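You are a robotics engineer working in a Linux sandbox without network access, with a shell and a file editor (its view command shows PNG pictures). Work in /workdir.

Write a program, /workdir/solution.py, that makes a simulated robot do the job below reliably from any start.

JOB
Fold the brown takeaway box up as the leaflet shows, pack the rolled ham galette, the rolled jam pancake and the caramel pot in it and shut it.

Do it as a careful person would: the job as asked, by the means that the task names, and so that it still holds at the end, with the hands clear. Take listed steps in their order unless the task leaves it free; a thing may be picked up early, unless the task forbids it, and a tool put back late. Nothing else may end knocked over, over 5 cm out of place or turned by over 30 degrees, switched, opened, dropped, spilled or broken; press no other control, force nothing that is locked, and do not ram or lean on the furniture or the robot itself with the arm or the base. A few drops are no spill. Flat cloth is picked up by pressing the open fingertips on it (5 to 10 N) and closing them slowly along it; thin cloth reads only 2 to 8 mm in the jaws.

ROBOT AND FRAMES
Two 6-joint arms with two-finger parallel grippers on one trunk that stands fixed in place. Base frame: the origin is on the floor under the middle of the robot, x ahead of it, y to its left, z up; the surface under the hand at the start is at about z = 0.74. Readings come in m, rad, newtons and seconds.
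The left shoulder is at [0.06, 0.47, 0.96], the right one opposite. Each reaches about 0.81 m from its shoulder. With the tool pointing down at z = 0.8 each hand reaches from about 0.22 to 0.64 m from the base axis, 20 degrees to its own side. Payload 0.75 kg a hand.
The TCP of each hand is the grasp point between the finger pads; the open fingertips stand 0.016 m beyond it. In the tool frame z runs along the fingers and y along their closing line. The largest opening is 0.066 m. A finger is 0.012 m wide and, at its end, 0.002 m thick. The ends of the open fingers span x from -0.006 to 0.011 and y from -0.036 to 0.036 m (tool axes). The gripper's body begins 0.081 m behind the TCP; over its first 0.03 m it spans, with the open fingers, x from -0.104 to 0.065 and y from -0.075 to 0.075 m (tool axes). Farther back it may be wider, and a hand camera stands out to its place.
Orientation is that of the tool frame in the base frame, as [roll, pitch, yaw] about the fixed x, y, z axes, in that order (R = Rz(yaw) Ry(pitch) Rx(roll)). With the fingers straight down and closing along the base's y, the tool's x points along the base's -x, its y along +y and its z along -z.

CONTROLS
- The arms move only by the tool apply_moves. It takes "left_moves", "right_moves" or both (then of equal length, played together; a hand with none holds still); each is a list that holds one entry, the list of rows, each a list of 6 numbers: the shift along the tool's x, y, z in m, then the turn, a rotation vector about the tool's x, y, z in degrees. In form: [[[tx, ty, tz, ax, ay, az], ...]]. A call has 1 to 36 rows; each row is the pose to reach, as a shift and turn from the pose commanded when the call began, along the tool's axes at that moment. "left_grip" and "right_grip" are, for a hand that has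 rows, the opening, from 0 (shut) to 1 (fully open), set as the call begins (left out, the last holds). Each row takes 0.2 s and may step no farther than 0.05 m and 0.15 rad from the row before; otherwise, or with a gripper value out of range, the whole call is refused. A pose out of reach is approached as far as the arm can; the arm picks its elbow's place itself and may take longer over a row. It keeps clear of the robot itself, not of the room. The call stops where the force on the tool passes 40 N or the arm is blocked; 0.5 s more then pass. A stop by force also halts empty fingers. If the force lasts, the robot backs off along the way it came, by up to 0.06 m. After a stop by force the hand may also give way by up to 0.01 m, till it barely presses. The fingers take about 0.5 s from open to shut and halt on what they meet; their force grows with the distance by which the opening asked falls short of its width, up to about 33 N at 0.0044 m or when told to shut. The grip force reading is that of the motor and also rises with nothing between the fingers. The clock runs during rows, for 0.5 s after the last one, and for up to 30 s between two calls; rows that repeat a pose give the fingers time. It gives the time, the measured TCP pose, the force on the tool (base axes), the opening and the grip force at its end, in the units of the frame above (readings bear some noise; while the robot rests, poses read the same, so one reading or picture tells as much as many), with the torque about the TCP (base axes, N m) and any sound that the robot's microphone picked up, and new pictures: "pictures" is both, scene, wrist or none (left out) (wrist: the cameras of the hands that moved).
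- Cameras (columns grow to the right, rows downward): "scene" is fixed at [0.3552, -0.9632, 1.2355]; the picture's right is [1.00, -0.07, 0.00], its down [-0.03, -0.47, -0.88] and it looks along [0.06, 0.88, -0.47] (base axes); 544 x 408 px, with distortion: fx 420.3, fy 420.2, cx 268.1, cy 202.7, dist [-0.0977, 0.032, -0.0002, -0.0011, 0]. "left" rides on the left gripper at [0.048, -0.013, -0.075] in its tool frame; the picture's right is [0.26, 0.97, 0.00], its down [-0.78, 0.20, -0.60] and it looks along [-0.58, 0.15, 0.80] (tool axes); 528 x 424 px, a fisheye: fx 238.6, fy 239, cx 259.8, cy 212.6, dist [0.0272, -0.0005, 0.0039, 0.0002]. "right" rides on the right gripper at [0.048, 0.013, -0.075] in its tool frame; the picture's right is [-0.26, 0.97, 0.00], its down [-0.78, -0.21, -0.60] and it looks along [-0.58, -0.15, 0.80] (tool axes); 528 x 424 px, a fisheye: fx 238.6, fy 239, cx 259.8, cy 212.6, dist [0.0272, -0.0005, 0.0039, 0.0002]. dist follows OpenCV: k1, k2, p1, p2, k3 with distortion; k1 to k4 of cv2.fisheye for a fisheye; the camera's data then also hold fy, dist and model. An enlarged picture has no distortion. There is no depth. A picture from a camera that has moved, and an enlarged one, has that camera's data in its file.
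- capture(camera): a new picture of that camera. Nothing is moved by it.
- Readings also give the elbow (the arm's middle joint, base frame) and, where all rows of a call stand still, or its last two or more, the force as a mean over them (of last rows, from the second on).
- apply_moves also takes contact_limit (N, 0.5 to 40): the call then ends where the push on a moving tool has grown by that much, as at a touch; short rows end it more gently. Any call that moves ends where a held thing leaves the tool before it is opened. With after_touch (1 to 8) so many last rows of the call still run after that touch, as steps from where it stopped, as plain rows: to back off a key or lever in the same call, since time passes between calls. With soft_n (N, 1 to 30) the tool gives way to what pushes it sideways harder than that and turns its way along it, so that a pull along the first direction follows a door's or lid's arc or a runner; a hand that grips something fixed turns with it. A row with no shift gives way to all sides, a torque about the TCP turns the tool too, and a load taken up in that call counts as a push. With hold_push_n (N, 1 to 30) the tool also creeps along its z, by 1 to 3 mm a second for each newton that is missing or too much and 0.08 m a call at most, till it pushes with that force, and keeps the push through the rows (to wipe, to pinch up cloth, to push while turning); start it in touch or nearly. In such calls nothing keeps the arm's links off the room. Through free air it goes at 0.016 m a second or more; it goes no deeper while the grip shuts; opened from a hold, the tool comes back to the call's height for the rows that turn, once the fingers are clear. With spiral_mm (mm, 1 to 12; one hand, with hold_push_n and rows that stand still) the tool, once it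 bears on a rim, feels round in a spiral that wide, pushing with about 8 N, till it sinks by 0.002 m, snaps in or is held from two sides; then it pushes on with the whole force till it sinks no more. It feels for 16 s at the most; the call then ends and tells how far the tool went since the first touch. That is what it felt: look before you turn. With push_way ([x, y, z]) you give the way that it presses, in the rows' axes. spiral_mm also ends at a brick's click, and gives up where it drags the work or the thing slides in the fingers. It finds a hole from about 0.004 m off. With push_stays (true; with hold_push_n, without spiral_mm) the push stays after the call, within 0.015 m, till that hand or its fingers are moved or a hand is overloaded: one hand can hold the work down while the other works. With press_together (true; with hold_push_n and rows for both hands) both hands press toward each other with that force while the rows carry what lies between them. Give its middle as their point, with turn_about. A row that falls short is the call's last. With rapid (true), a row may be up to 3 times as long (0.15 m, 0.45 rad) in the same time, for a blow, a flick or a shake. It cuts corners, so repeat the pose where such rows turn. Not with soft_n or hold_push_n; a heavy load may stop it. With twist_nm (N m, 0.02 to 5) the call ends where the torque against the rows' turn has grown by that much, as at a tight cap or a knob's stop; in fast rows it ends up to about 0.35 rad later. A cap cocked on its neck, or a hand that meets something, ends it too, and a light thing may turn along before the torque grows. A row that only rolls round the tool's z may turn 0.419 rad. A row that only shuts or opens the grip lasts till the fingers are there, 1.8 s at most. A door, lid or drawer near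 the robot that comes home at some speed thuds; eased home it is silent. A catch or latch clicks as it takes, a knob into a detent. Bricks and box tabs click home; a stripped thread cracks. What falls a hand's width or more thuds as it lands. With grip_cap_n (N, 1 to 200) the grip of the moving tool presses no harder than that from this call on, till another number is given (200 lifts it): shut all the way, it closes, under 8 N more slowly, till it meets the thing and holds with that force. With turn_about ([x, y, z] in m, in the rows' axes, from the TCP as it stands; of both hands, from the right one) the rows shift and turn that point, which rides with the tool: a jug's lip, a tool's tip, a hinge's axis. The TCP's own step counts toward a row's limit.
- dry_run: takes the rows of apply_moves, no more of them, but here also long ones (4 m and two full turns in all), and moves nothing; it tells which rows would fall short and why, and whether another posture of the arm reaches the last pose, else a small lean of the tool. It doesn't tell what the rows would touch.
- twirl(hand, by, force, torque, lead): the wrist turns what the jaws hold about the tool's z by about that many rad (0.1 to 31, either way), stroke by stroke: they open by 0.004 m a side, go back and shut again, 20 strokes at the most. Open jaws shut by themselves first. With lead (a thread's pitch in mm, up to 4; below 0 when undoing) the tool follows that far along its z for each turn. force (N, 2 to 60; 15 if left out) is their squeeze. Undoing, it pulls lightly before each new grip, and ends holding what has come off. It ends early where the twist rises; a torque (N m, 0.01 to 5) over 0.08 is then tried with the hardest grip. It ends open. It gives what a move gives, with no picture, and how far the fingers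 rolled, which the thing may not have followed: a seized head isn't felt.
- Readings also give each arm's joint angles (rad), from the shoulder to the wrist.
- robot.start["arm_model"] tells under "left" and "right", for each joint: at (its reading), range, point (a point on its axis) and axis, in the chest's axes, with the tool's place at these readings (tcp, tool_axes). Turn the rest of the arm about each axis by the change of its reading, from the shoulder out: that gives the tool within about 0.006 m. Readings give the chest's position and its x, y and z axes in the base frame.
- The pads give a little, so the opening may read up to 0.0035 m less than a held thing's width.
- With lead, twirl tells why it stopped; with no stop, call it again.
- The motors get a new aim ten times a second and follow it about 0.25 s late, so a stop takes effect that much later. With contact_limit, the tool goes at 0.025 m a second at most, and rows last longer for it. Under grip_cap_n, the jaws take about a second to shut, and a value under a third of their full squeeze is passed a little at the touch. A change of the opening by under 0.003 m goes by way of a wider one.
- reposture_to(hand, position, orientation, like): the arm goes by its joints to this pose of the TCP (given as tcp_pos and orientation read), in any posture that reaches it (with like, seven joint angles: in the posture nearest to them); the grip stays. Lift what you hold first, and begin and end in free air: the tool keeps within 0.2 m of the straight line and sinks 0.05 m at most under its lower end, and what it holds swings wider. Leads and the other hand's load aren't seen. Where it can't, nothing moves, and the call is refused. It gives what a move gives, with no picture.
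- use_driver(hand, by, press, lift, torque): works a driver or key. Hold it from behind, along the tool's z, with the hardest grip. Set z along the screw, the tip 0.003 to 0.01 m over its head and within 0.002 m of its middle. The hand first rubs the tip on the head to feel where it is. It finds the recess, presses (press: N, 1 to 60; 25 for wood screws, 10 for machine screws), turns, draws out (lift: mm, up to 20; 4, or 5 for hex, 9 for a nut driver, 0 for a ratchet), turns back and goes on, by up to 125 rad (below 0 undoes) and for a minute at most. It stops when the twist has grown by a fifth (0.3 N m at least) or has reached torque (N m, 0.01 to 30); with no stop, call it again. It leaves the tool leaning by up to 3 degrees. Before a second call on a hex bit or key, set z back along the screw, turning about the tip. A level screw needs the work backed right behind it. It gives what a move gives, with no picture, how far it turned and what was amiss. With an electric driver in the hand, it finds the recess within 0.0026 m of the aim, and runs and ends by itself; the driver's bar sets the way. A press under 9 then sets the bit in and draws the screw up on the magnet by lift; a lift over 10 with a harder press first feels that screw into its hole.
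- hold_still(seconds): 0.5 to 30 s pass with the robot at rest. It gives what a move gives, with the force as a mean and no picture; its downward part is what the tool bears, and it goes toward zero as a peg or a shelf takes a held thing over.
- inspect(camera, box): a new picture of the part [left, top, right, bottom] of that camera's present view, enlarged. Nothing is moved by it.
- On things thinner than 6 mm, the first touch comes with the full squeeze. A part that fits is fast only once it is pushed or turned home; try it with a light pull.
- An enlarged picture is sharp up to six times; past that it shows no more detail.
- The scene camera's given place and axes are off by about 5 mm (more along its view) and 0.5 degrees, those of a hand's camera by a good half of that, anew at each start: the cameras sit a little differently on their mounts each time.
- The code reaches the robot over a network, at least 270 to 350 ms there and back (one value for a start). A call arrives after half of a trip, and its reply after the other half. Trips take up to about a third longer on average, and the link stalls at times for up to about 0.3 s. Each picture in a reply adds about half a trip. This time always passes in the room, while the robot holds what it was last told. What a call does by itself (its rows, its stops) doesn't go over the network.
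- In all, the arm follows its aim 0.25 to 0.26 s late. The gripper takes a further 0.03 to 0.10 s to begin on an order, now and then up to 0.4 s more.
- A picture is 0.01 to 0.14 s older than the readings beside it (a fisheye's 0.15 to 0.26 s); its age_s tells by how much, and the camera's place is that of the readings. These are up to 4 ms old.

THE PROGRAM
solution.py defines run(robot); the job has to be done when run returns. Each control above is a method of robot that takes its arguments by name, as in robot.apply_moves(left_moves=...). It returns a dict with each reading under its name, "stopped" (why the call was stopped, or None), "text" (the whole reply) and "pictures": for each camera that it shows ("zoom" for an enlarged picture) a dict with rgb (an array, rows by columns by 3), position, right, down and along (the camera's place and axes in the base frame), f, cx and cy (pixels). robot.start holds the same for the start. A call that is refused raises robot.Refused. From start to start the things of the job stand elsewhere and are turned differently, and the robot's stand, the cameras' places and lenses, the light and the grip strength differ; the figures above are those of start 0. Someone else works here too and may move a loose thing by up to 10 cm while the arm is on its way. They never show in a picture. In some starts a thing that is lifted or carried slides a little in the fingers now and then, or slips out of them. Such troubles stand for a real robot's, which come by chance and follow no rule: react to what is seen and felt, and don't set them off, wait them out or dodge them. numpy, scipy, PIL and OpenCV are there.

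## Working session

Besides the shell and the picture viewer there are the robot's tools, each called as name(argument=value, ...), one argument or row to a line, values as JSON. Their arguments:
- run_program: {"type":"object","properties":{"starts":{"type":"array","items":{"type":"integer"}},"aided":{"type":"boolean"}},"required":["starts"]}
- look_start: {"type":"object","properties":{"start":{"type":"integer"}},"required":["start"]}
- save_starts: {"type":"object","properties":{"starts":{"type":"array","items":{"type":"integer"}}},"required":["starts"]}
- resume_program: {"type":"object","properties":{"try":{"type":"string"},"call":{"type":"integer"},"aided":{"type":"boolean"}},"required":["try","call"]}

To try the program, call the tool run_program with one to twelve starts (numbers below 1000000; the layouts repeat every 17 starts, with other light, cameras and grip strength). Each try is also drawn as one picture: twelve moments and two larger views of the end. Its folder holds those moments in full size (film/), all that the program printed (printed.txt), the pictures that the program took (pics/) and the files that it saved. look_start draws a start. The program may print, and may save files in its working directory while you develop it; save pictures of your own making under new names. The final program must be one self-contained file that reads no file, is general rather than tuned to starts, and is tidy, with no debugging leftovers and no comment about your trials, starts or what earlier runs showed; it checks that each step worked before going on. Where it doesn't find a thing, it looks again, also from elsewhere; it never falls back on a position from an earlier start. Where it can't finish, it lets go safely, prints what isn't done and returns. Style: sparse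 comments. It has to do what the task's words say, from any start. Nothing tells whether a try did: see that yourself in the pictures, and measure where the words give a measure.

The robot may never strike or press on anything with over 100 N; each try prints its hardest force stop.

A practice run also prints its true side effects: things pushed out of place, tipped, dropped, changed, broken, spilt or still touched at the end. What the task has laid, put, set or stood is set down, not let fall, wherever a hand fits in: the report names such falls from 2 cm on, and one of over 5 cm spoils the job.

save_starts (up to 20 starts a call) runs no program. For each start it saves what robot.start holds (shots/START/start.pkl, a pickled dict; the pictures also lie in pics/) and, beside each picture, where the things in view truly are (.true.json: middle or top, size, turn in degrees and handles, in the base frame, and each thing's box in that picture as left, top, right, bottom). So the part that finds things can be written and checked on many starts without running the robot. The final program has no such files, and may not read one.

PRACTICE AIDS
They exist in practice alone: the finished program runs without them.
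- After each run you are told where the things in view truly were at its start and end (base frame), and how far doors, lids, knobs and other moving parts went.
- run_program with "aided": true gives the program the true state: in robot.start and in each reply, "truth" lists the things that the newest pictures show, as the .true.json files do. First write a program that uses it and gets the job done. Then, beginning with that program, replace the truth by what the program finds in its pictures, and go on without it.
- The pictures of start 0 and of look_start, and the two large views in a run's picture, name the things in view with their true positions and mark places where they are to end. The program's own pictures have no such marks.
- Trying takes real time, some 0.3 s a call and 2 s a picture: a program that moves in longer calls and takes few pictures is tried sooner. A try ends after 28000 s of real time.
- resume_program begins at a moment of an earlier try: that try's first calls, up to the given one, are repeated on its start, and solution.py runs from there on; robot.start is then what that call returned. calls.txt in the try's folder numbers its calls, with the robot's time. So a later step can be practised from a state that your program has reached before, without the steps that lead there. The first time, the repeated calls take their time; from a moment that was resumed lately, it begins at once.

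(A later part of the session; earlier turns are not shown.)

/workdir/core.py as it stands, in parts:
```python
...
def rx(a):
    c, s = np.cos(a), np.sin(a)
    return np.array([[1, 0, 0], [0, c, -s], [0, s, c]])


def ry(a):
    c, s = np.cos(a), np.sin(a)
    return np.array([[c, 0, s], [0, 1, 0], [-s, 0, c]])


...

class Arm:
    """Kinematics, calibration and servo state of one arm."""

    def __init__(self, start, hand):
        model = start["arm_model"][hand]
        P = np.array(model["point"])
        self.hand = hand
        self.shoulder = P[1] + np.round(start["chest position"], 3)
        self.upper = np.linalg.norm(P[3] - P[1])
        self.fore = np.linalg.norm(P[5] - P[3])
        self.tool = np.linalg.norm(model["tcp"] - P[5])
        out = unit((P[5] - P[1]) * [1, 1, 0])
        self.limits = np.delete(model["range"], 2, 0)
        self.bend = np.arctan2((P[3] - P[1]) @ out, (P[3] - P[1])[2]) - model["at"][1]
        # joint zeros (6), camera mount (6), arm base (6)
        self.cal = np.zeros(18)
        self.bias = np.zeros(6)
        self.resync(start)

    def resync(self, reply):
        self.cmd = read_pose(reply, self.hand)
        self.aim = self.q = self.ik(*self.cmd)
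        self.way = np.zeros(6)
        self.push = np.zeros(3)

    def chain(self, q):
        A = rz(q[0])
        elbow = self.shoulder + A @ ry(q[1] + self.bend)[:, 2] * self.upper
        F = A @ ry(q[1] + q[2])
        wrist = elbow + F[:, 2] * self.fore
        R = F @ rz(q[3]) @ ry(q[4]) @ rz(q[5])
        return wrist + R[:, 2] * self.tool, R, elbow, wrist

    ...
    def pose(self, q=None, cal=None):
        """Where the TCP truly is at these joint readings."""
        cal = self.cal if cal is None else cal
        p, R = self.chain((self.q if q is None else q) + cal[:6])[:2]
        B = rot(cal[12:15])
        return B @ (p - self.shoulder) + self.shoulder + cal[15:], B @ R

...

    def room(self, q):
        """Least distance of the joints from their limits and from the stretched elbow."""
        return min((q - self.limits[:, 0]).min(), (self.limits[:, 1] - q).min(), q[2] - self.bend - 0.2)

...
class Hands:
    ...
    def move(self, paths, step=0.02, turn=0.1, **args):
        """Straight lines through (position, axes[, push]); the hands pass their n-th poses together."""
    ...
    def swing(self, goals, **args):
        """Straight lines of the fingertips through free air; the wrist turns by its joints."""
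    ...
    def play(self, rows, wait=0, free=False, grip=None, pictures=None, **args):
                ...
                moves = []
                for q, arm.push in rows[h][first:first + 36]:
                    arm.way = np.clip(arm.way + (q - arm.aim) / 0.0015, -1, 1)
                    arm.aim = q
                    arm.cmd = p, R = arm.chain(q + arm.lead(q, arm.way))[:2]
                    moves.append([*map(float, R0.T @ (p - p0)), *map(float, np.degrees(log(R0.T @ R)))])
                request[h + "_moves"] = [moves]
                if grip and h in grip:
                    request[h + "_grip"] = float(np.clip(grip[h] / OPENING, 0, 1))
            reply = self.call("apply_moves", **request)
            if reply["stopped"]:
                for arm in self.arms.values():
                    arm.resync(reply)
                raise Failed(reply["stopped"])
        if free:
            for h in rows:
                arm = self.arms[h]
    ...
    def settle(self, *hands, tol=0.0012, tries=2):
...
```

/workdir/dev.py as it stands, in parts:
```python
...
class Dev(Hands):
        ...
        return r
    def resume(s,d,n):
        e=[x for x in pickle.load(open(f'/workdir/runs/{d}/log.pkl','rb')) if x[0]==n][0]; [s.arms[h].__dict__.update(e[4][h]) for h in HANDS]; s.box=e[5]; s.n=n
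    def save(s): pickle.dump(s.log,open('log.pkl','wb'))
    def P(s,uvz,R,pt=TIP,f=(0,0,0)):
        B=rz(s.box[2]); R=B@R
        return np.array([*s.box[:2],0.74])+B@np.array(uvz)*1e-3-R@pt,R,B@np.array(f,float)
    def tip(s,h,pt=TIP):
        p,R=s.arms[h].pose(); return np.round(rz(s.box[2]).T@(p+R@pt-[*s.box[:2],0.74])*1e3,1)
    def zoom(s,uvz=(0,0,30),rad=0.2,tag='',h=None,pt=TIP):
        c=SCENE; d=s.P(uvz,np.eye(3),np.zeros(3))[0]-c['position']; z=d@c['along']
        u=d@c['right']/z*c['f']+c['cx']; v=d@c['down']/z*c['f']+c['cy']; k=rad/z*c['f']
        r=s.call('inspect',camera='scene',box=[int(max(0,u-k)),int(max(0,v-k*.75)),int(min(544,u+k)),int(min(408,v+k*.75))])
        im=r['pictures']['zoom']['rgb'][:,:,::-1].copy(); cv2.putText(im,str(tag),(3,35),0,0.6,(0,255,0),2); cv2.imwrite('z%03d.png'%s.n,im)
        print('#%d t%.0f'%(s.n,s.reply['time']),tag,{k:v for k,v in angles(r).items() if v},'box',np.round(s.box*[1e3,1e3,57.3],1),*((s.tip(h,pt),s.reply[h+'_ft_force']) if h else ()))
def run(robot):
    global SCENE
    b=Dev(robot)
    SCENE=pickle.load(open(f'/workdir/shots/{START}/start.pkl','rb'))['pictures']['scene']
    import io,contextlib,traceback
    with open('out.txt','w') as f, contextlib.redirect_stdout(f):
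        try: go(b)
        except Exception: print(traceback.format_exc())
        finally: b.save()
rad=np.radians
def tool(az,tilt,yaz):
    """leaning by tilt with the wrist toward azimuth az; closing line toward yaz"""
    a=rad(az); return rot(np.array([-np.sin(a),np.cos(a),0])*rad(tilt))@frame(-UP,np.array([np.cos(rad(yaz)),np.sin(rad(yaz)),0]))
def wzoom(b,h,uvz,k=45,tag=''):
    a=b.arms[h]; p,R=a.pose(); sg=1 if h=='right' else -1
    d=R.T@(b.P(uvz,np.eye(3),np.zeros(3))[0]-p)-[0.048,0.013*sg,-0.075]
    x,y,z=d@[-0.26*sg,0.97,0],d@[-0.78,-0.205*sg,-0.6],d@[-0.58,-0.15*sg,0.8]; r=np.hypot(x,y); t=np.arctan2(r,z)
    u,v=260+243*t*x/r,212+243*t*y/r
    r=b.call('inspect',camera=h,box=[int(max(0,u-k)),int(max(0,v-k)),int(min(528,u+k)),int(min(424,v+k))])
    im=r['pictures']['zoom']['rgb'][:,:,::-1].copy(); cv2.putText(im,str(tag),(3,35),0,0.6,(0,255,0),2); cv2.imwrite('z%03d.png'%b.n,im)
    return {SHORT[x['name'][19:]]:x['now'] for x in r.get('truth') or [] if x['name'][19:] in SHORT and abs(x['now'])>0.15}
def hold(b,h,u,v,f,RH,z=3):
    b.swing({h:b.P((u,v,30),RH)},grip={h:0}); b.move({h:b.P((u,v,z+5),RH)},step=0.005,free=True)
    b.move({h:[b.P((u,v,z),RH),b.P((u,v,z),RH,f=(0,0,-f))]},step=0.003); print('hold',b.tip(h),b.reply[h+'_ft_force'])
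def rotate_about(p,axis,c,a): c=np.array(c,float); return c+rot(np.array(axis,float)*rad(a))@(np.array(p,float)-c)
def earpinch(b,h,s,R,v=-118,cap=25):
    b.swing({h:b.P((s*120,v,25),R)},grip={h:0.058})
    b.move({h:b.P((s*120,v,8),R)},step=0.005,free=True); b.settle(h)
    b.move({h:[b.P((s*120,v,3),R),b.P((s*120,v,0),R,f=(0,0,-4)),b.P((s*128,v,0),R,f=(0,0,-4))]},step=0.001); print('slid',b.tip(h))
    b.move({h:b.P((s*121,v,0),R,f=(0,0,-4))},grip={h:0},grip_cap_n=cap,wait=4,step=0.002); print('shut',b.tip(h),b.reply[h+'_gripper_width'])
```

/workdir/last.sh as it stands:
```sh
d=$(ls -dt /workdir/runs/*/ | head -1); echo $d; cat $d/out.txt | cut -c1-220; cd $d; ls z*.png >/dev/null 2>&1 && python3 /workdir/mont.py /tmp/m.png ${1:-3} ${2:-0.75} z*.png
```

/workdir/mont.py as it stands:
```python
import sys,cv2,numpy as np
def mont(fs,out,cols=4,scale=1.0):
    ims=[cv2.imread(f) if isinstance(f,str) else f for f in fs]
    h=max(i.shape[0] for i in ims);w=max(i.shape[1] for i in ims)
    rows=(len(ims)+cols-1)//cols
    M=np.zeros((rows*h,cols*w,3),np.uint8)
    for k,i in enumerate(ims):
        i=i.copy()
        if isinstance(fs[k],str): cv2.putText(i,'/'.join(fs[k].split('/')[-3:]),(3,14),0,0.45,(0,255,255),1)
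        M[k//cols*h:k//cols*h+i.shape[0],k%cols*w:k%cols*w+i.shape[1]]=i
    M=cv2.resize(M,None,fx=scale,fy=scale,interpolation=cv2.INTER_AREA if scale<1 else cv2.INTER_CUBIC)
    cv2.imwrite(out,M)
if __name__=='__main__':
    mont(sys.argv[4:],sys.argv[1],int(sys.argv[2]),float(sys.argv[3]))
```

resume_program(
  try="017_start12",
  call=23,
  aided=true,
)

```text
start 12: the program ran to its end; ended at 151 s after 41 calls; force stops 0; side effects: crepe box is still touched; picture: runs/020_start12/film.png
truly, at the start (base frame, m): brown takeaway box middle [0.4, -0.122, 0.741], turned 179.0 degrees; rolled ham galette middle [0.539, 0.119, 0.752], turned 26.0 degrees; brown takeaway box inside top [0.4, -0.124, 0.743], turned 179.0 degrees; rolled jam pancake middle [0.425, 0.163, 0.752], turned -98.0 degrees; caramel pot middle [0.336, 0.225, 0.749], turned 149.0 degrees; brown takeaway box inner wall middle [0.402, 0.048, 0.741], turned to -0.0 degrees (shut 90.0, open 0.0); brown takeaway box wall top middle [0.402, 0.019, 0.741], turned to -0.0 degrees (shut 90.0, open 0.0); brown takeaway box front wall middle [0.401, -0.011, 0.741], turned to -0.0 degrees (shut 90.0, open 0.0); brown takeaway box right front ear middle [0.281, -0.01, 0.741], turned to -0.0 degrees (shut 90.0, open 0.0); brown takeaway box right side middle [0.279, -0.12, 0.741], turned to 0.0 degrees (shut 90.0, open 0.0); brown takeaway box left front ear middle [0.522, -0.014, 0.741], turned to -0.0 degrees (shut 90.0, open 0.0); brown takeaway box right back ear middle [0.278, -0.23, 0.741], turned to 0.0 degrees (shut 90.0, open 0.0); brown takeaway box back wall middle [0.398, -0.233, 0.741], turned to -0.0 degrees (shut 90.0, open 0.0); brown takeaway box right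 lid wing middle [0.287, -0.34, 0.741], turned to 0.0 degrees (shut 90.0, open 0.0); brown takeaway box left side middle [0.52, -0.124, 0.741], turned to 0.0 degrees (shut 90.0, open 0.0); brown takeaway box lid middle [0.397, -0.338, 0.741], turned to 0.0 degrees (shut 90.0, open 0.0)
truly, at the end (base frame, m): brown takeaway box middle [0.372, -0.111, 0.741], turned 180.0 degrees; rolled ham galette middle [0.539, 0.119, 0.752], turned 26.0 degrees; brown takeaway box inside top [0.372, -0.113, 0.743], turned 180.0 degrees; rolled jam pancake middle [0.425, 0.163, 0.752], turned -98.0 degrees; caramel pot middle [0.336, 0.225, 0.749], turned 149.0 degrees; brown takeaway box left back ear middle [0.493, -0.194, 0.771], turned to 86.9 degrees (shut 90.0, open 0.0); brown takeaway box left side middle [0.493, -0.112, 0.741], turned to 0.1 degrees (shut 90.0, open 0.0); brown takeaway box front wall middle [0.373, 0.0, 0.742], turned to 0.1 degrees (shut 90.0, open 0.0); brown takeaway box back wall middle [0.372, -0.222, 0.741], turned to 0.1 degrees (shut 90.0, open 0.0); brown takeaway box left front ear middle [0.493, -0.002, 0.742], turned to 0.1 degrees (shut 90.0, open 0.0); brown takeaway box wall top middle [0.373, 0.03, 0.742], turned to -0.0 degrees (shut 90.0, open 0.0); brown takeaway box right side middle [0.252, -0.111, 0.742], turned to 0.2 degrees (shut 90.0, open 0.0); brown takeaway box inner wall middle [0.373, 0.059, 0.742], turned to -0.0 degrees (shut 90.0, open 0.0); brown takeaway box left lid wing middle [0.482, -0.331, 0.742], turned to 0.1 degrees (shut 90.0, open 0.0); brown takeaway box right front ear middle [0.252, 0.0, 0.742], turned to 0.0 degrees (shut 90.0, open 0.0); brown takeaway box right back ear middle [0.251, -0.221, 0.742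], turned to 0.2 degrees (shut 90.0, open 0.0)
truly, parts that move: brown takeaway box inner wall turns from 90 (shut) to 0 (open) degrees: -0 at the start, -0 to -0 on the way, -0 at the end; brown takeaway box wall top turns from 90 (shut) to 0 (open) degrees: -0 at the start, -0 to -0 on the way, -0 at the end; brown takeaway box front wall turns from 90 (shut) to 0 (open) degrees: -0 at the start, -0 to 0.1 on the way, 0.1 at the end; brown takeaway box right front ear turns from 90 (shut) to 0 (open) degrees: -0 at the start, -0 to 0.1 on the way, 0 at the end; brown takeaway box right side turns from 90 (shut) to 0 (open) degrees: 0 at the start, 0 to 0.2 on the way, 0.2 at the end; brown takeaway box left front ear turns from 90 (shut) to 0 (open) degrees: -0 at the start, -0 to 0.1 on the way, 0.1 at the end; brown takeaway box right back ear turns from 90 (shut) to 0 (open) degrees: 0 at the start, 0 to 0.2 on the way, 0.2 at the end; brown takeaway box back wall turns from 90 (shut) to 0 (open) degrees: -0 at the start, -0 to 0.1 on the way, 0.1 at the end
```

```bash
cd /workdir && sh last.sh 6 0.4
```

```text
/workdir/runs/020_start12/
[3.8, -3.4, -0.8]
hold [52.4 -1.2  6.2] [-1.8, 3.5, 26.4]
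#32 t63 (70, 0.0462) {'EBp': 54, 'Sp': 1} box [ 371.  -112.4   -1.4] [ 122.6 -105.1   22.7] [-12.7, -10.9, -0.1]
#34 t66 ('off', 0.0659) {'EBp': 26, 'Sp': 1} box [ 371.  -112.4   -1.4] [121.3 -95.4  25.8] [-9.9, -6.1, 0.0]
#39 t75 (100, 0.0462) {'EBp': 85} box [ 371.  -112.2   -1.5] [122.4 -88.1  27.5] [-16.7, -13.6, 3.4]
#41 t78 ('off', 0.0659) {'EBp': 44} box [ 371.  -112.2   -1.5] [121.1 -74.1  30.4] [-6.4, -5.1, 2.8]
#46 t102 (100, 0.0462) {'EBp': 73} box [ 372.  -111.6   -0.5] [123.  -92.4  29.7] [-8.2, -9.6, 8.3]
#48 t104 ('off', 0.0659) {'EBp': 44} box [ 372.  -111.6   -0.5] [119.8 -74.8  28.2] [-12.2, -7.9, 2.2]
#53 t114 (130, 0.0464) {'EBp': 121} box [ 373. -111.    0.] [122.5 -65.7  23.9] [-13.8, -11.7, 7.8]
#55 t116 ('off', 0.0659) {'EBp': 65} box [ 373. -111.    0.] [120.8 -57.8  20. ] [-13.1, -8.4, 2.4]
#60 t127 (160, 0.0462) {'EBp': 158} box [ 372.2 -111.    -0.2] [123.3 -49.5   6.3] [-12.3, -10.1, 8.4]
#62 t129 ('off', 0.0659) {'EBp': 87} box [ 372.2 -111.    -0.2] [122.6 -43.5   3.4] [3.4, 3.3, 2.4]
#64 t150 ('later', 0.0659) {'EBp': 87} box [ 372.2 -111.    -0.2] [122.2 -43.5   2.7] [0.8, 0.7, 1.8]
```

```bash
cd /workdir
python3 - <<'E'
s=open('core.py').read()
s=s.replace('''class Arm:
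''','''def hand_balls():
    """Spheres (tool frame) that cover the gripper's body, its cameras and the wrist."""
    balls = [(x, y, -93, 14) for x in (-8, 8) for y in range(-63, 64, 18)]
    balls += [(0, 0, z, 36) for z in range(-125, -215, -25)]
    balls += [(50, y, -82, 18) for y in (-12, 12)]
    balls += [(x, y, -115, 22) for x in (-45, -68, -90) for y in (-6, 6)]
    return np.array(balls) / 1000


def finger_balls():
    """Spheres that cover the finger on the tool's +y, from its pad outward."""
    balls = []
    for back in (6, 14, 24, 36, 50, 66, 82):
        r = min(1.5 + 0.47 * back, 26) / 2
        half = min(5.5 + 0.34 * back, 27)
        balls += [(x + 2.5 * (back < 40), r, 16 - back, r) for x in (r - half, 0, half - r)]
    return np.array(balls) / 1000


BODY, FINGER = hand_balls(), finger_balls()


class Arm:
''')
s=s.replace('''        self.bias = np.zeros(6)
        self.resync(start)''','''        self.bias = np.zeros(6)
        self.width = start[hand + "_gripper_width"]
        self.resync(start)''')
s=s.replace('''    def room(self, q):''','''    def balls(self, q, width):
        p, R = self.pose(q)
        finger = FINGER + [0, width / 2, 0, 0]
        hand = np.vstack([finger, finger * [1, -1, 1, 1], BODY])
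        hand[:, :3] = hand[:, :3] @ R.T + p
        elbow, wrist = self.chain(q + self.cal[:6])[2:]
        return np.vstack([hand, np.column_stack([np.linspace(elbow, wrist, 9), np.full(9, 0.036)])])

    def room(self, q):''')
s=s.replace('''                    request[h + "_grip"] = float''','''                    arm.width = grip[h]
                    request[h + "_grip"] = float''')
open('core.py','w').write(s)
s=open('dev.py').read()
s=s.replace('''    def resume(s,d,n):''','''    def play(s,rows,**k):
        n=max(map(len,rows.values())); g=k.get('grip') or {}; m={}
        for i in range(n):
            Q={h:rows[h][min(i,len(rows[h])-1)][0] if h in rows else a.aim for h,a in s.arms.items()}
            Bs={h:a.balls(Q[h],max(a.width,g.get(h,0))) for h,a in s.arms.items()}
            A,B=Bs.values(); c={'arms':(np.linalg.norm(A[:,None,:3]-B[:,:3],axis=2)-A[:,None,3]-B[:,3]).min()}
            for h in rows:
                A=Bs[h]; c[h[0]+'table']=(A[42:,2]-A[42:,3]).min()-0.743
                c[h[0]+'plat']=(np.hypot(np.maximum(A[:,0]-0.18,0),np.maximum(np.abs(A[:,2]-0.81)-0.02,0))-A[:,3]).min()
                c[h[0]+'room']=s.arms[h].room(Q[h])/4
            m={k_:min(v,m.get(k_,9)) for k_,v in c.items()}
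        bad={k_:int(v*1e3) for k_,v in m.items() if v<0.015}
        if bad:
            import traceback
            print('  !!',s.n+1,[f.name+':'+f.line[:50] for f in traceback.extract_stack() if f.name not in('move','swing','play','run','<module>','settle')][-1],bad)
        if DRY and min(v for k_,v in m.items() if 'room' in k_)<0:
            for h in rows: print('     q',h,min((q for q,_ in rows[h]),key=s.arms[h].room).round(2)); s.arms[h].limits=s.arms[h].limits*9
            r=super().play(rows,**k)
            for h in rows: s.arms[h].limits=s.arms[h].limits/9
            return r
        return super().play(rows,**k)
    def resume(s,d,n):''')
s=s.replace("s.box=e[5]; s.n=n","s.box=e[5]; s.n=n\n        if DRY: s.robot.r={k:v for k,v in e[3].items() if k!='truth'}\n        if e[3].get('stopped'): [a.resync(e[3]) for a in s.arms.values()]")
s=s.replace("        c=SCENE; d=","        if DRY: return\n        c=SCENE; d=")
s=s.replace("    a=b.arms[h]; p,R=a.pose(); sg","    if DRY: return {}\n    a=b.arms[h]; p,R=a.pose(); sg")
s=s.replace("def run(robot):","""DRY=bool(os.environ.get('DRY'))
class Fake:
    def __init__(s): s.start=pickle.load(open(f'/workdir/shots/{START}/start.pkl','rb')); s.r=dict(s.start)
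    def __getattr__(s,name):
        def f(**k):
            s.r=dict(s.r,stopped=None,text='time')
            for h,a in s.b.arms.items():
                p,R=a.chain(a.aim)[:2]; s.r[h+'_tcp_pos']=p; s.r[h+'_orientation']=Rotation.from_matrix(R).as_euler('xyz'); s.r[h+'_gripper_width']=a.width; s.r[h+'_ft_force']=[0,0,0]
            return s.r
        return f
def dry():
    r=Fake(); r.b=b=Dev(r); go(b)
def run(robot):""")
open('dev.py','w').write(s)
E
cat > mk.sh <<'E'
cd /workdir; cat core.py dev.py exp.py > solution.py; DRY=1 python3 -c "import solution; solution.dry()" 2>&1 | grep -E '!!|   q |Error|Failed|line |^D ' | cut -c1-200
E
cat > exp.py <<'E'
START=12
def go(b):
    b.resume('009_start12',6)
    hold(b,'left',10,30,22,tool(110,50,20))
    h='right'; s=1; v=-112
    def st(t): b.zoom((s*90,v+50,20),0.12,tag=(t,b.reply['right_gripper_width']),h=h)
    R=tool(0,0,0)
    earpinch(b,h,s,R,v=v,cap=200); st('shut')
    def PP(e,a):
        p=rotate_about((121,v,0.3),(-1,0,0),(0,-80.7,1.5),e)
        return b.P(rotate_about(p,(0,-1,0),(94,0,1.5),a),ry(-rad(a))@rx(-rad(e))@R)
    b.move({h:[PP(5,2),PP(10,5)]},step=0.003); st('ear'); a0=5
    for a1 in(15,30,45,55):
        b.move({h:[PP(10,a) for a in np.linspace(a0,a1,4)]},step=0.004); st(a1); a0=a1
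    b.move({h:b.arms[h].pose(b.arms[h].aim)},grip={h:0.056},wait=3); st('open')
E
sh mk.sh
```

```text
  !! 8 hold:b.swing({h:b.P((u,v,30),RH)},grip={h:0}); b.move({ {'ltable': 13}
  !! 9 hold:b.move({h:[b.P((u,v,z),RH),b.P((u,v,z),RH,f=(0,0,- {'ltable': 8}
  !! 16 go:b.move({h:[PP(10,a) for a in np.linspace(a0,a1,4)] {'rroom': 10}
  !! 17 go:b.move({h:[PP(10,a) for a in np.linspace(a0,a1,4)] {'rroom': 0}
     q right [ 0.76  0.63  1.84 -1.09  0.66 -3.06]
```

```bash
cd /workdir && python3 -c "
import pickle;s=pickle.load(open('shots/12/start.pkl','rb'));print(s['arm_model']['right']['range'])"; sed -i 's/R=tool(0,0,0)/R=tool(0,0,180)/; s/@rx(-rad(e))@R/@rx(rad(e))@R/; s/hold(b,.left.,10,30,22,tool(110,50,20))/hold(b,"left",10,40,22,tool(110,42,20))/' exp.py; sh mk.sh
```

```text
[[-3.05433, 3.05433], [-1.81514, 1.22173], [0.0, 0.0], [0.03491, 3.10669], [-3.05433, 3.05433], [-1.8326, 2.19911], [-3.05433, 3.05433]]
```

resume_program(
  try="009_start12",
  call=6,
  aided=true,
)

```text
start 12: the program ran to its end; ended at 39 s after 9 calls; force stops 1, the hardest at 40 N; side effects: crepe box is still touched; crepe box left back ear is still touched; picture: runs/021_start12/film.png
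truly, at the start (base frame, m): brown takeaway box middle [0.4, -0.122, 0.741], turned 179.0 degrees; rolled ham galette middle [0.539, 0.119, 0.752], turned 26.0 degrees; brown takeaway box inside top [0.4, -0.124, 0.743], turned 179.0 degrees; rolled jam pancake middle [0.425, 0.163, 0.752], turned -98.0 degrees; caramel pot middle [0.336, 0.225, 0.749], turned 149.0 degrees; brown takeaway box inner wall middle [0.402, 0.048, 0.741], turned to -0.0 degrees (shut 90.0, open 0.0); brown takeaway box wall top middle [0.402, 0.019, 0.741], turned to -0.0 degrees (shut 90.0, open 0.0); brown takeaway box front wall middle [0.401, -0.011, 0.741], turned to -0.0 degrees (shut 90.0, open 0.0); brown takeaway box right front ear middle [0.281, -0.01, 0.741], turned to -0.0 degrees (shut 90.0, open 0.0); brown takeaway box right side middle [0.279, -0.12, 0.741], turned to 0.0 degrees (shut 90.0, open 0.0); brown takeaway box left front ear middle [0.522, -0.014, 0.741], turned to -0.0 degrees (shut 90.0, open 0.0); brown takeaway box right back ear middle [0.278, -0.23, 0.741], turned to 0.0 degrees (shut 90.0, open 0.0); brown takeaway box back wall middle [0.398, -0.233, 0.741], turned to -0.0 degrees (shut 90.0, open 0.0); brown takeaway box right lid wing middle [0.287, -0.34, 0.741], turned to 0.0 degrees (shut 90.0, open 0.0); brown takeaway box left side middle [0.52, -0.124, 0.741], turned to 0.0 degrees (shut 90.0, open 0.0); brown takeaway box lid middle [0.397, -0.338, 0.741], turned to 0.0 degrees (shut 90.0, open 0.0)
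truly, at the end (base frame, m): brown takeaway box middle [0.37, -0.114, 0.741], turned 178.0 degrees; rolled ham galette middle [0.539, 0.119, 0.752], turned 26.0 degrees; brown takeaway box inside top [0.37, -0.116, 0.743], turned 178.0 degrees; rolled jam pancake middle [0.425, 0.163, 0.752], turned -98.0 degrees; caramel pot middle [0.336, 0.225, 0.749], turned 149.0 degrees; brown takeaway box left back ear middle [0.488, -0.228, 0.741], turned to -0.0 degrees (shut 90.0, open 0.0); brown takeaway box front wall middle [0.373, -0.003, 0.742], turned to 0.1 degrees (shut 90.0, open 0.0); brown takeaway box wall top middle [0.374, 0.026, 0.742], turned to -0.0 degrees (shut 90.0, open 0.0); brown takeaway box left side middle [0.491, -0.118, 0.741], turned to -0.0 degrees (shut 90.0, open 0.0); brown takeaway box left lid wing middle [0.474, -0.337, 0.742], turned to 0.1 degrees (shut 90.0, open 0.0); brown takeaway box inner wall middle [0.375, 0.056, 0.742], turned to -0.0 degrees (shut 90.0, open 0.0); brown takeaway box left front ear middle [0.494, -0.008, 0.742], turned to 1.2 degrees (shut 90.0, open 0.0); brown takeaway box back wall middle [0.367, -0.225, 0.742], turned to 0.1 degrees (shut 90.0, open 0.0); brown takeaway box right side middle [0.25, -0.111, 0.742], turned to 0.1 degrees (shut 90.0, open 0.0); brown takeaway box right front ear middle [0.253, -0.001, 0.742], turned to 0.1 degrees (shut 90.0, open 0.0); brown takeaway box lid middle [0.364, -0.33, 0.742], turned to -0.1 degrees (shut 90.0, open 0.0)
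truly, parts that move: brown takeaway box inner wall turns from 90 (shut) to 0 (open) degrees: -0 at the start, -0 to -0 on the way, -0 at the end; brown takeaway box wall top turns from 90 (shut) to 0 (open) degrees: -0 at the start, -0 to -0 on the way, -0 at the end; brown takeaway box front wall turns from 90 (shut) to 0 (open) degrees: -0 at the start, -0 to 0.1 on the way, 0.1 at the end; brown takeaway box right front ear turns from 90 (shut) to 0 (open) degrees: -0 at the start, -0 to 0.1 on the way, 0.1 at the end; brown takeaway box right side turns from 90 (shut) to 0 (open) degrees: 0 at the start, 0 to 0.1 on the way, 0.1 at the end; brown takeaway box left front ear turns from 90 (shut) to 0 (open) degrees: -0 at the start, -0 to 1.2 on the way, 1.2 at the end; brown takeaway box right back ear turns from 90 (shut) to 0 (open) degrees: 0 at the start, 0 to 0 on the way, 0 at the end; brown takeaway box back wall turns from 90 (shut) to 0 (open) degrees: -0 at the start, -0 to 0.1 on the way, 0.1 at the end
```

```bash
cd /workdir && sh last.sh 4 0.55
```

```text
/workdir/runs/021_start12/
hold [14.1 39.7  5.9] [-4.6, 6.8, 30.3]
slid [ 119.8 -112.1    1.4]
   >> stops so far: 1, the hardest at 40 N
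   >> stopped in row 2 (left hand): the force on the tool passed its limit at 40 N (the readings are from after the stop); the commanded pose is now the measured one
Traceback (most recent call last):
  File "solution.py", line 336, in run
    try: go(b)
         ~~^^^
  File "solution.py", line 368, in go
    earpinch(b,h,s,R,v=v,cap=200); st('shut')
    ~~~~~~~~^^^^^^^^^^^^^^^^^^^^^
  File "solution.py", line 360, in earpinch
    b.move({h:b.P((s*121,v,0),R,f=(0,0,-4))},grip={h:0},grip_cap_n=cap,wait=4,step=0.002); print('shut',b.tip(h),b.reply[h+'_gripper_width'])
    ~~~~~~^^^^^^^^^^^^^^^^^^^^^^^^^^^^^^^^^^^^^^^^^^^^^^^^^^^^^^^^^^^^^^^^^^^^^^^^^^^^^^^
  File "solution.py", line 197, in move
    return self.play(rows, **args)
           ~~~~~~~~~^^^^^^^^^^^^^^
  File "solution.py", line 300, in play
    return super().play(rows,**k)
           ~~~~~~~~~~~~^^^^^^^^^^
  File "solution.py", line 240, in play
    raise Failed(reply["stopped"])
<run_path>.Failed: stopped in row 2 (left hand): the force on the tool passed its limit at 40 N (the readings are from after the stop); the commanded pose is now the measured one
```

View /tmp/m.png

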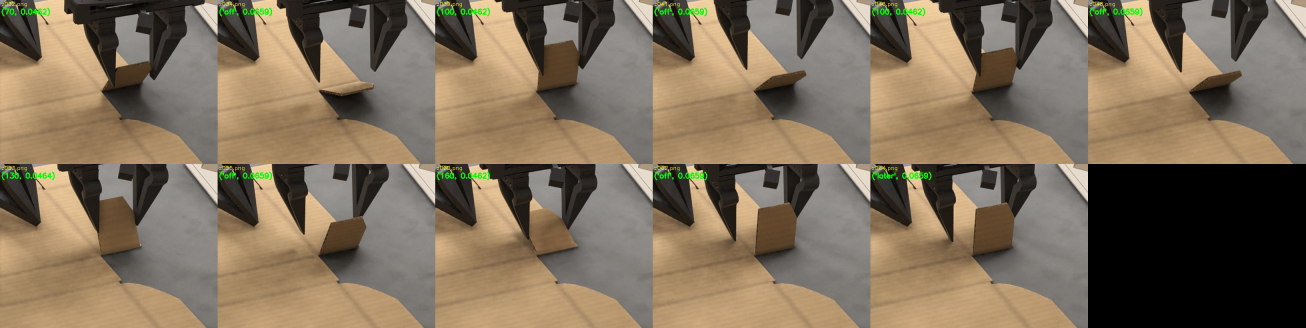

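```bash
cd /workdir && python3 - <<'E'
s=open('exp.py').read()
s=s.replace('''    hold(b,"left",10,40,22,tool(110,42,20))\n''','')
s=s.replace("st('shut')\n","st('shut')\n    hold(b,'left',20,35,15,tool(110,42,20))\n")
open('exp.py','w').write(s)
E
sh mk.sh; sed -i 's#^d=#rm -f /tmp/m.png; d=#' last.sh
```

```text
(no output)
```

resume_program(
  try="009_start12",
  call=6,
  aided=true,
)

```text
start 12: the program ran to its end; ended at 53 s after 21 calls; force stops 0; side effects: crepe box is still touched; crepe box back is still touched; picture: runs/022_start12/film.png
truly, at the start (base frame, m): brown takeaway box middle [0.4, -0.122, 0.741], turned 179.0 degrees; rolled ham galette middle [0.539, 0.119, 0.752], turned 26.0 degrees; brown takeaway box inside top [0.4, -0.124, 0.743], turned 179.0 degrees; rolled jam pancake middle [0.425, 0.163, 0.752], turned -98.0 degrees; caramel pot middle [0.336, 0.225, 0.749], turned 149.0 degrees; brown takeaway box inner wall middle [0.402, 0.048, 0.741], turned to -0.0 degrees (shut 90.0, open 0.0); brown takeaway box wall top middle [0.402, 0.019, 0.741], turned to -0.0 degrees (shut 90.0, open 0.0); brown takeaway box front wall middle [0.401, -0.011, 0.741], turned to -0.0 degrees (shut 90.0, open 0.0); brown takeaway box right front ear middle [0.281, -0.01, 0.741], turned to -0.0 degrees (shut 90.0, open 0.0); brown takeaway box right side middle [0.279, -0.12, 0.741], turned to 0.0 degrees (shut 90.0, open 0.0); brown takeaway box left front ear middle [0.522, -0.014, 0.741], turned to -0.0 degrees (shut 90.0, open 0.0); brown takeaway box right back ear middle [0.278, -0.23, 0.741], turned to 0.0 degrees (shut 90.0, open 0.0); brown takeaway box back wall middle [0.398, -0.233, 0.741], turned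 to -0.0 degrees (shut 90.0, open 0.0); brown takeaway box right lid wing middle [0.287, -0.34, 0.741], turned to 0.0 degrees (shut 90.0, open 0.0); brown takeaway box left side middle [0.52, -0.124, 0.741], turned to 0.0 degrees (shut 90.0, open 0.0); brown takeaway box lid middle [0.397, -0.338, 0.741], turned to 0.0 degrees (shut 90.0, open 0.0)
truly, at the end (base frame, m): brown takeaway box middle [0.368, -0.114, 0.741], turned 178.0 degrees; rolled ham galette middle [0.539, 0.119, 0.752], turned 26.0 degrees; brown takeaway box inside top [0.368, -0.116, 0.743], turned 178.0 degrees; rolled jam pancake middle [0.425, 0.163, 0.752], turned -98.0 degrees; caramel pot middle [0.336, 0.225, 0.749], turned 149.0 degrees; brown takeaway box left back ear middle [0.485, -0.228, 0.742], turned to 0.0 degrees (shut 90.0, open 0.0); brown takeaway box front wall middle [0.372, -0.003, 0.742], turned to 0.0 degrees (shut 90.0, open 0.0); brown takeaway box back wall middle [0.365, -0.225, 0.741], turned to 0.0 degrees (shut 90.0, open 0.0); brown takeaway box wall top middle [0.373, 0.026, 0.742], turned to 0.0 degrees (shut 90.0, open 0.0); brown takeaway box left side middle [0.489, -0.118, 0.741], turned to 0.0 degrees (shut 90.0, open 0.0); brown takeaway box left lid wing middle [0.471, -0.337, 0.742], turned to 0.1 degrees (shut 90.0, open 0.0); brown takeaway box left front ear middle [0.493, -0.008, 0.742], turned to 0.0 degrees (shut 90.0, open 0.0); brown takeaway box inner wall middle [0.374, 0.056, 0.742], turned to 0.0 degrees (shut 90.0, open 0.0); brown takeaway box lid middle [0.361, -0.33, 0.741], turned to 0.0 degrees (shut 90.0, open 0.0); brown takeaway box right side middle [0.248, -0.11, 0.742], turned to 0.0 degrees (shut 90.0, open 0.0); brown takeaway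 box right front ear middle [0.252, 0.0, 0.742], turned to 0.0 degrees (shut 90.0, open 0.0)
truly, parts that move: brown takeaway box inner wall turns from 90 (shut) to 0 (open) degrees: -0 at the start, -0 to -0 on the way, 0 at the end; brown takeaway box wall top turns from 90 (shut) to 0 (open) degrees: -0 at the start, -0 to -0 on the way, 0 at the end; brown takeaway box front wall turns from 90 (shut) to 0 (open) degrees: -0 at the start, -0 to -0 on the way, 0 at the end; brown takeaway box right front ear turns from 90 (shut) to 0 (open) degrees: -0 at the start, -0 to -0 on the way, 0 at the end; brown takeaway box right side turns from 90 (shut) to 0 (open) degrees: 0 at the start, 0 to 0 on the way, 0 at the end; brown takeaway box left front ear turns from 90 (shut) to 0 (open) degrees: -0 at the start, -0 to -0 on the way, 0 at the end; brown takeaway box right back ear turns from 90 (shut) to 0 (open) degrees: 0 at the start, 0 to 0.1 on the way, 0.1 at the end; brown takeaway box back wall turns from 90 (shut) to 0 (open) degrees: -0 at the start, -0 to -0 on the way, 0 at the end
```

```bash
cd /workdir && sh last.sh 4 0.55
```

```text
/workdir/runs/022_start12/
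slid [ 122.7 -110.6    2.2]
shut [ 128.2 -111.6    2.7] 0.0
#12 t30 ('shut', 0.0) {} box [ 368.  -113.    -1.9] [ 128.2 -111.6    2.7] [12.3, 6.9, -1.9]
hold [22.2 35.1  6. ] [-3.3, 6.4, 23.1]
#17 t40 ('ear', 0.0) {} box [ 368.2 -114.    -1.8] [ 120.3 -110.     9.2] [11.7, 6.6, -6.7]
#19 t43 (15, 0.0) {} box [ 368.2 -114.    -1.8] [ 119.2 -110.    13.6] [10.5, 5.8, -5.8]
#21 t45 (30, 0.0) {} box [ 368.2 -114.    -1.8] [ 115.3 -109.5   19.2] [7.4, 5.6, -8.4]
#23 t47 (45, 0.0) {} box [ 368.2 -114.    -1.8] [ 109.3 -109.3   23.8] [2.6, 1.1, 3.3]
#25 t50 (55, 0.0) {} box [ 368.2 -114.    -1.8] [ 105.1 -107.7   26.1] [2.0, 2.1, 3.6]
#27 t52 ('open', 0.0556) {} box [ 368.2 -114.    -1.8] [ 105.5 -108.    27.5] [0.2, -1.0, 5.5]
```

View /tmp/m.png

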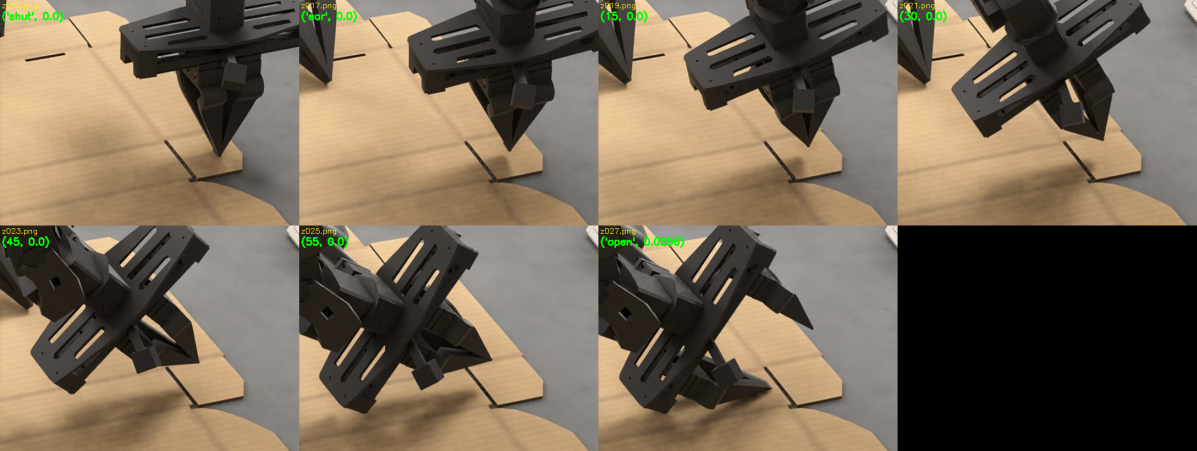

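```bash
cd /workdir && python3 - <<'E'
s=open('dev.py').read()
s=s[:s.index('def earpinch')]+'''def earpinch(b,h,s,R,v=-114,w=0.0478):
    R2=ry(rad(2*s))@R; u=s*120.7; f=(0,0,-3)
    b.swing({h:b.P((u,v,25),R2)},grip={h:0.058})
    b.move({h:b.P((u,v,8),R2)},step=0.005,free=True); b.settle(h)
    b.move({h:[b.P((u,v,3),R2),b.P((u,v,1),R2,f=f)]},step=0.002); a=b.tip(h)
    b.move({h:b.P((u,v,1),R2,f=f)},grip={h:w},wait=2); c=b.tip(h),b.reply[h+'_gripper_width']
    b.move({h:b.P((u,v,-1),R,f=(0,0,-5))},step=0.001); d=b.tip(h),b.reply[h+'_gripper_width']
    b.move({h:b.P((u,v,-1),R,f=(0,0,-5))},grip={h:0},wait=2); print('pinch',a,c,d,b.tip(h),b.reply[h+'_gripper_width'])
'''
open('dev.py','w').write(s)
E
sh mk.sh
```

```text
  File "<string>", line 1, in <module>
  File "/workdir/solution.py", line 329, in dry
  File "/workdir/solution.py", line 370, in go
TypeError: earpinch() got an unexpected keyword argument 'cap'
```

resume_program(
  try="009_start12",
  call=6,
  aided=true,
)

```text
start 12: the program ran to its end; ended at 14 s after 0 calls; force stops 0; side effects: none; picture: runs/023_start12/film.png
truly, at the start (base frame, m): brown takeaway box middle [0.4, -0.122, 0.741], turned 179.0 degrees; rolled ham galette middle [0.539, 0.119, 0.752], turned 26.0 degrees; brown takeaway box inside top [0.4, -0.124, 0.743], turned 179.0 degrees; rolled jam pancake middle [0.425, 0.163, 0.752], turned -98.0 degrees; caramel pot middle [0.336, 0.225, 0.749], turned 149.0 degrees; brown takeaway box inner wall middle [0.402, 0.048, 0.741], turned to -0.0 degrees (shut 90.0, open 0.0); brown takeaway box wall top middle [0.402, 0.019, 0.741], turned to -0.0 degrees (shut 90.0, open 0.0); brown takeaway box front wall middle [0.401, -0.011, 0.741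], turned to -0.0 degrees (shut 90.0, open 0.0); brown takeaway box right front ear middle [0.281, -0.01, 0.741], turned to -0.0 degrees (shut 90.0, open 0.0); brown takeaway box right side middle [0.279, -0.12, 0.741], turned to 0.0 degrees (shut 90.0, open 0.0); brown takeaway box left front ear middle [0.522, -0.014, 0.741], turned to -0.0 degrees (shut 90.0, open 0.0); brown takeaway box right back ear middle [0.278, -0.23, 0.741], turned to 0.0 degrees (shut 90.0, open 0.0); brown takeaway box back wall middle [0.398, -0.233, 0.741], turned to -0.0 degrees (shut 90.0, open 0.0); brown takeaway box right lid wing middle [0.287, -0.34, 0.741], turned to 0.0 degrees (shut 90.0, open 0.0); brown takeaway box left side middle [0.52, -0.124, 0.741], turned to 0.0 degrees (shut 90.0, open 0.0); brown takeaway box lid middle [0.397, -0.338, 0.741], turned to 0.0 degrees (shut 90.0, open 0.0)
truly, at the end (base frame, m): brown takeaway box middle [0.37, -0.113, 0.742], turned 178.0 degrees; rolled ham galette middle [0.539, 0.119, 0.752], turned 26.0 degrees; brown takeaway box inside top [0.37, -0.115, 0.743], turned 178.0 degrees; rolled jam pancake middle [0.425, 0.163, 0.752], turned -98.0 degrees; caramel pot middle [0.336, 0.225, 0.749], turned 149.0 degrees; brown takeaway box lid middle [0.364, -0.329, 0.741], turned to 0.0 degrees (shut 90.0, open 0.0); brown takeaway box front wall middle [0.373, -0.002, 0.742], turned to 0.0 degrees (shut 90.0, open 0.0); brown takeaway box wall top middle [0.374, 0.028, 0.742], turned to -0.0 degrees (shut 90.0, open 0.0); brown takeaway box back wall middle [0.367, -0.224, 0.742], turned to -0.0 degrees (shut 90.0, open 0.0); brown takeaway box inner wall middle [0.375, 0.057, 0.742], turned to -0.0 degrees (shut 90.0, open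 0.0); brown takeaway box right lid wing middle [0.254, -0.329, 0.742], turned to 0.1 degrees (shut 90.0, open 0.0); brown takeaway box left lid wing middle [0.474, -0.336, 0.742], turned to 0.1 degrees (shut 90.0, open 0.0); brown takeaway box lid flap middle [0.361, -0.43, 0.742], turned to 0.0 degrees (shut 90.0, open 0.0); brown takeaway box right front ear middle [0.253, 0.0, 0.742], turned to 0.0 degrees (shut 90.0, open 0.0); brown takeaway box left front ear middle [0.494, -0.006, 0.742], turned to 0.0 degrees (shut 90.0, open 0.0); brown takeaway box right side middle [0.25, -0.11, 0.742], turned to 0.0 degrees (shut 90.0, open 0.0)
truly, parts that move: brown takeaway box inner wall turns from 90 (shut) to 0 (open) degrees: -0 at the start, -0 to -0 on the way, -0 at the end; brown takeaway box wall top turns from 90 (shut) to 0 (open) degrees: -0 at the start, -0 to -0 on the way, -0 at the end; brown takeaway box front wall turns from 90 (shut) to 0 (open) degrees: -0 at the start, -0 to -0 on the way, 0 at the end; brown takeaway box right front ear turns from 90 (shut) to 0 (open) degrees: -0 at the start, -0 to -0 on the way, 0 at the end; brown takeaway box right side turns from 90 (shut) to 0 (open) degrees: 0 at the start, 0 to 0 on the way, 0 at the end; brown takeaway box left front ear turns from 90 (shut) to 0 (open) degrees: -0 at the start, -0 to -0 on the way, 0 at the end; brown takeaway box right back ear turns from 90 (shut) to 0 (open) degrees: 0 at the start, 0 to 0 on the way, 0 at the end; brown takeaway box back wall turns from 90 (shut) to 0 (open) degrees: -0 at the start, -0 to -0 on the way, -0 at the end
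```

```bash
cd /workdir && sh last.sh 4 0.55
```

```text
/workdir/runs/023_start12/
Traceback (most recent call last):
  File "solution.py", line 336, in run
    try: go(b)
         ~~^^^
  File "solution.py", line 370, in go
    earpinch(b,h,s,R,v=v,cap=200); st('shut')
    ~~~~~~~~^^^^^^^^^^^^^^^^^^^^^
TypeError: earpinch() got an unexpected keyword argument 'cap'
```

View /tmp/m.png

```text
The path /tmp/m.png does not exist. Please provide a valid path.
```

```bash
cd /workdir && sed -i 's/,v=v,cap=200/,v=v/' exp.py; sh mk.sh
```

```text
(no output)
```

resume_program(
  try="009_start12",
  call=6,
  aided=true,
)

```text
start 12: the program ran to its end; ended at 44 s after 15 calls; force stops 0; side effects: crepe box is still touched; picture: runs/024_start12/film.png
truly, at the start (base frame, m): brown takeaway box middle [0.4, -0.122, 0.741], turned 179.0 degrees; rolled ham galette middle [0.539, 0.119, 0.752], turned 26.0 degrees; brown takeaway box inside top [0.4, -0.124, 0.743], turned 179.0 degrees; rolled jam pancake middle [0.425, 0.163, 0.752], turned -98.0 degrees; caramel pot middle [0.336, 0.225, 0.749], turned 149.0 degrees; brown takeaway box inner wall middle [0.402, 0.048, 0.741], turned to -0.0 degrees (shut 90.0, open 0.0); brown takeaway box wall top middle [0.402, 0.019, 0.741], turned to -0.0 degrees (shut 90.0, open 0.0); brown takeaway box front wall middle [0.401, -0.011, 0.741], turned to -0.0 degrees (shut 90.0, open 0.0); brown takeaway box right front ear middle [0.281, -0.01, 0.741], turned to -0.0 degrees (shut 90.0, open 0.0); brown takeaway box right side middle [0.279, -0.12, 0.741], turned to 0.0 degrees (shut 90.0, open 0.0); brown takeaway box left front ear middle [0.522, -0.014, 0.741], turned to -0.0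 degrees (shut 90.0, open 0.0); brown takeaway box right back ear middle [0.278, -0.23, 0.741], turned to 0.0 degrees (shut 90.0, open 0.0); brown takeaway box back wall middle [0.398, -0.233, 0.741], turned to -0.0 degrees (shut 90.0, open 0.0); brown takeaway box right lid wing middle [0.287, -0.34, 0.741], turned to 0.0 degrees (shut 90.0, open 0.0); brown takeaway box left side middle [0.52, -0.124, 0.741], turned to 0.0 degrees (shut 90.0, open 0.0); brown takeaway box lid middle [0.397, -0.338, 0.741], turned to 0.0 degrees (shut 90.0, open 0.0)
truly, at the end (base frame, m): brown takeaway box middle [0.367, -0.115, 0.741], turned 178.0 degrees; rolled ham galette middle [0.539, 0.119, 0.752], turned 26.0 degrees; brown takeaway box inside top [0.367, -0.116, 0.743], turned 178.0 degrees; caramel pot middle [0.336, 0.225, 0.749], turned 149.0 degrees; brown takeaway box left back ear middle [0.484, -0.228, 0.744], turned to -0.1 degrees (shut 90.0, open 0.0); brown takeaway box front wall middle [0.37, -0.004, 0.742], turned to 0.2 degrees (shut 90.0, open 0.0); brown takeaway box wall top middle [0.371, 0.026, 0.742], turned to -0.0 degrees (shut 90.0, open 0.0); brown takeaway box back wall middle [0.364, -0.225, 0.741], turned to 0.0 degrees (shut 90.0, open 0.0); brown takeaway box left lid wing middle [0.471, -0.337, 0.742], turned to 0.2 degrees (shut 90.0, open 0.0); brown takeaway box left side middle [0.488, -0.118, 0.744], turned to 4.6 degrees (shut 90.0, open 0.0); brown takeaway box left front ear middle [0.491, -0.008, 0.744], turned to 0.0 degrees (shut 90.0, open 0.0); brown takeaway box inner wall middle [0.372, 0.055, 0.742], turned to -0.0 degrees (shut 90.0, open 0.0); brown takeaway box lid middle [0.361, -0.331, 0.741], turned to -0.0 degrees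 (shut 90.0, open 0.0); brown takeaway box right side middle [0.246, -0.111, 0.742], turned to 0.2 degrees (shut 90.0, open 0.0); brown takeaway box right front ear middle [0.25, -0.001, 0.742], turned to 0.3 degrees (shut 90.0, open 0.0); brown takeaway box right back ear middle [0.243, -0.221, 0.742], turned to 0.0 degrees (shut 90.0, open 0.0)
truly, parts that move: brown takeaway box inner wall turns from 90 (shut) to 0 (open) degrees: -0 at the start, -0 to -0 on the way, -0 at the end; brown takeaway box wall top turns from 90 (shut) to 0 (open) degrees: -0 at the start, -0 to -0 on the way, -0 at the end; brown takeaway box front wall turns from 90 (shut) to 0 (open) degrees: -0 at the start, -0 to 0.2 on the way, 0.2 at the end; brown takeaway box right front ear turns from 90 (shut) to 0 (open) degrees: -0 at the start, -0 to 0.3 on the way, 0.3 at the end; brown takeaway box right side turns from 90 (shut) to 0 (open) degrees: 0 at the start, 0 to 0.2 on the way, 0.2 at the end; brown takeaway box left front ear turns from 90 (shut) to 0 (open) degrees: -0 at the start, -0 to -0 on the way, 0 at the end; brown takeaway box right back ear turns from 90 (shut) to 0 (open) degrees: 0 at the start, 0 to 0 on the way, 0 at the end; brown takeaway box back wall turns from 90 (shut) to 0 (open) degrees: -0 at the start, -0 to -0 on the way, 0 at the end
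```

```bash
cd /workdir && sh last.sh 4 0.55
```

```text
/workdir/runs/024_start12/
pinch [ 119.4 -112.2    1.6] (array([ 120.9, -112.5,    1.6]), 0.0502) (array([ 121.9, -112.9,    1.7]), 0.0483) [ 122.4 -113.     0.7] 0.0462
#13 t29 ('shut', 0.0462) {} box [ 366.2 -113.    -1.8] [ 122.4 -113.     0.7] [4.6, 3.2, -0.7]
hold [22.5 36.   6.2] [-5.2, 6.0, 23.1]
#18 t39 ('ear', 0.0462) {'EBp': 6, 'Sp': 5} box [ 366.  -114.2   -2.1] [ 122.3 -112.6    7.2] [13.8, 6.5, -8.7]
#20 t42 (15, 0.0462) {'EBp': 6, 'Sp': 15} box [ 366.  -114.    -2.3] [ 120.7 -112.9   12. ] [13.2, 7.4, -8.4]
   >> stopped in row 4 (right hand): the held thing left the tool; the commanded pose is now the measured one
Traceback (most recent call last):
  File "solution.py", line 336, in run
    try: go(b)
         ~~^^^
  File "solution.py", line 377, in go
    b.move({h:[PP(10,a) for a in np.linspace(a0,a1,4)]},step=0.004); st(a1); a0=a1
    ~~~~~~^^^^^^^^^^^^^^^^^^^^^^^^^^^^^^^^^^^^^^^^^^^^^^^^^^^^^^^^^
  File "solution.py", line 197, in move
    return self.play(rows, **args)
           ~~~~~~~~~^^^^^^^^^^^^^^
  File "solution.py", line 300, in play
    return super().play(rows,**k)
           ~~~~~~~~~~~~^^^^^^^^^^
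  File "solution.py", line 240, in play
    raise Failed(reply["stopped"])
<run_path>.Failed: stopped in row 4 (right hand): the held thing left the tool; the commanded pose is now the measured one
```

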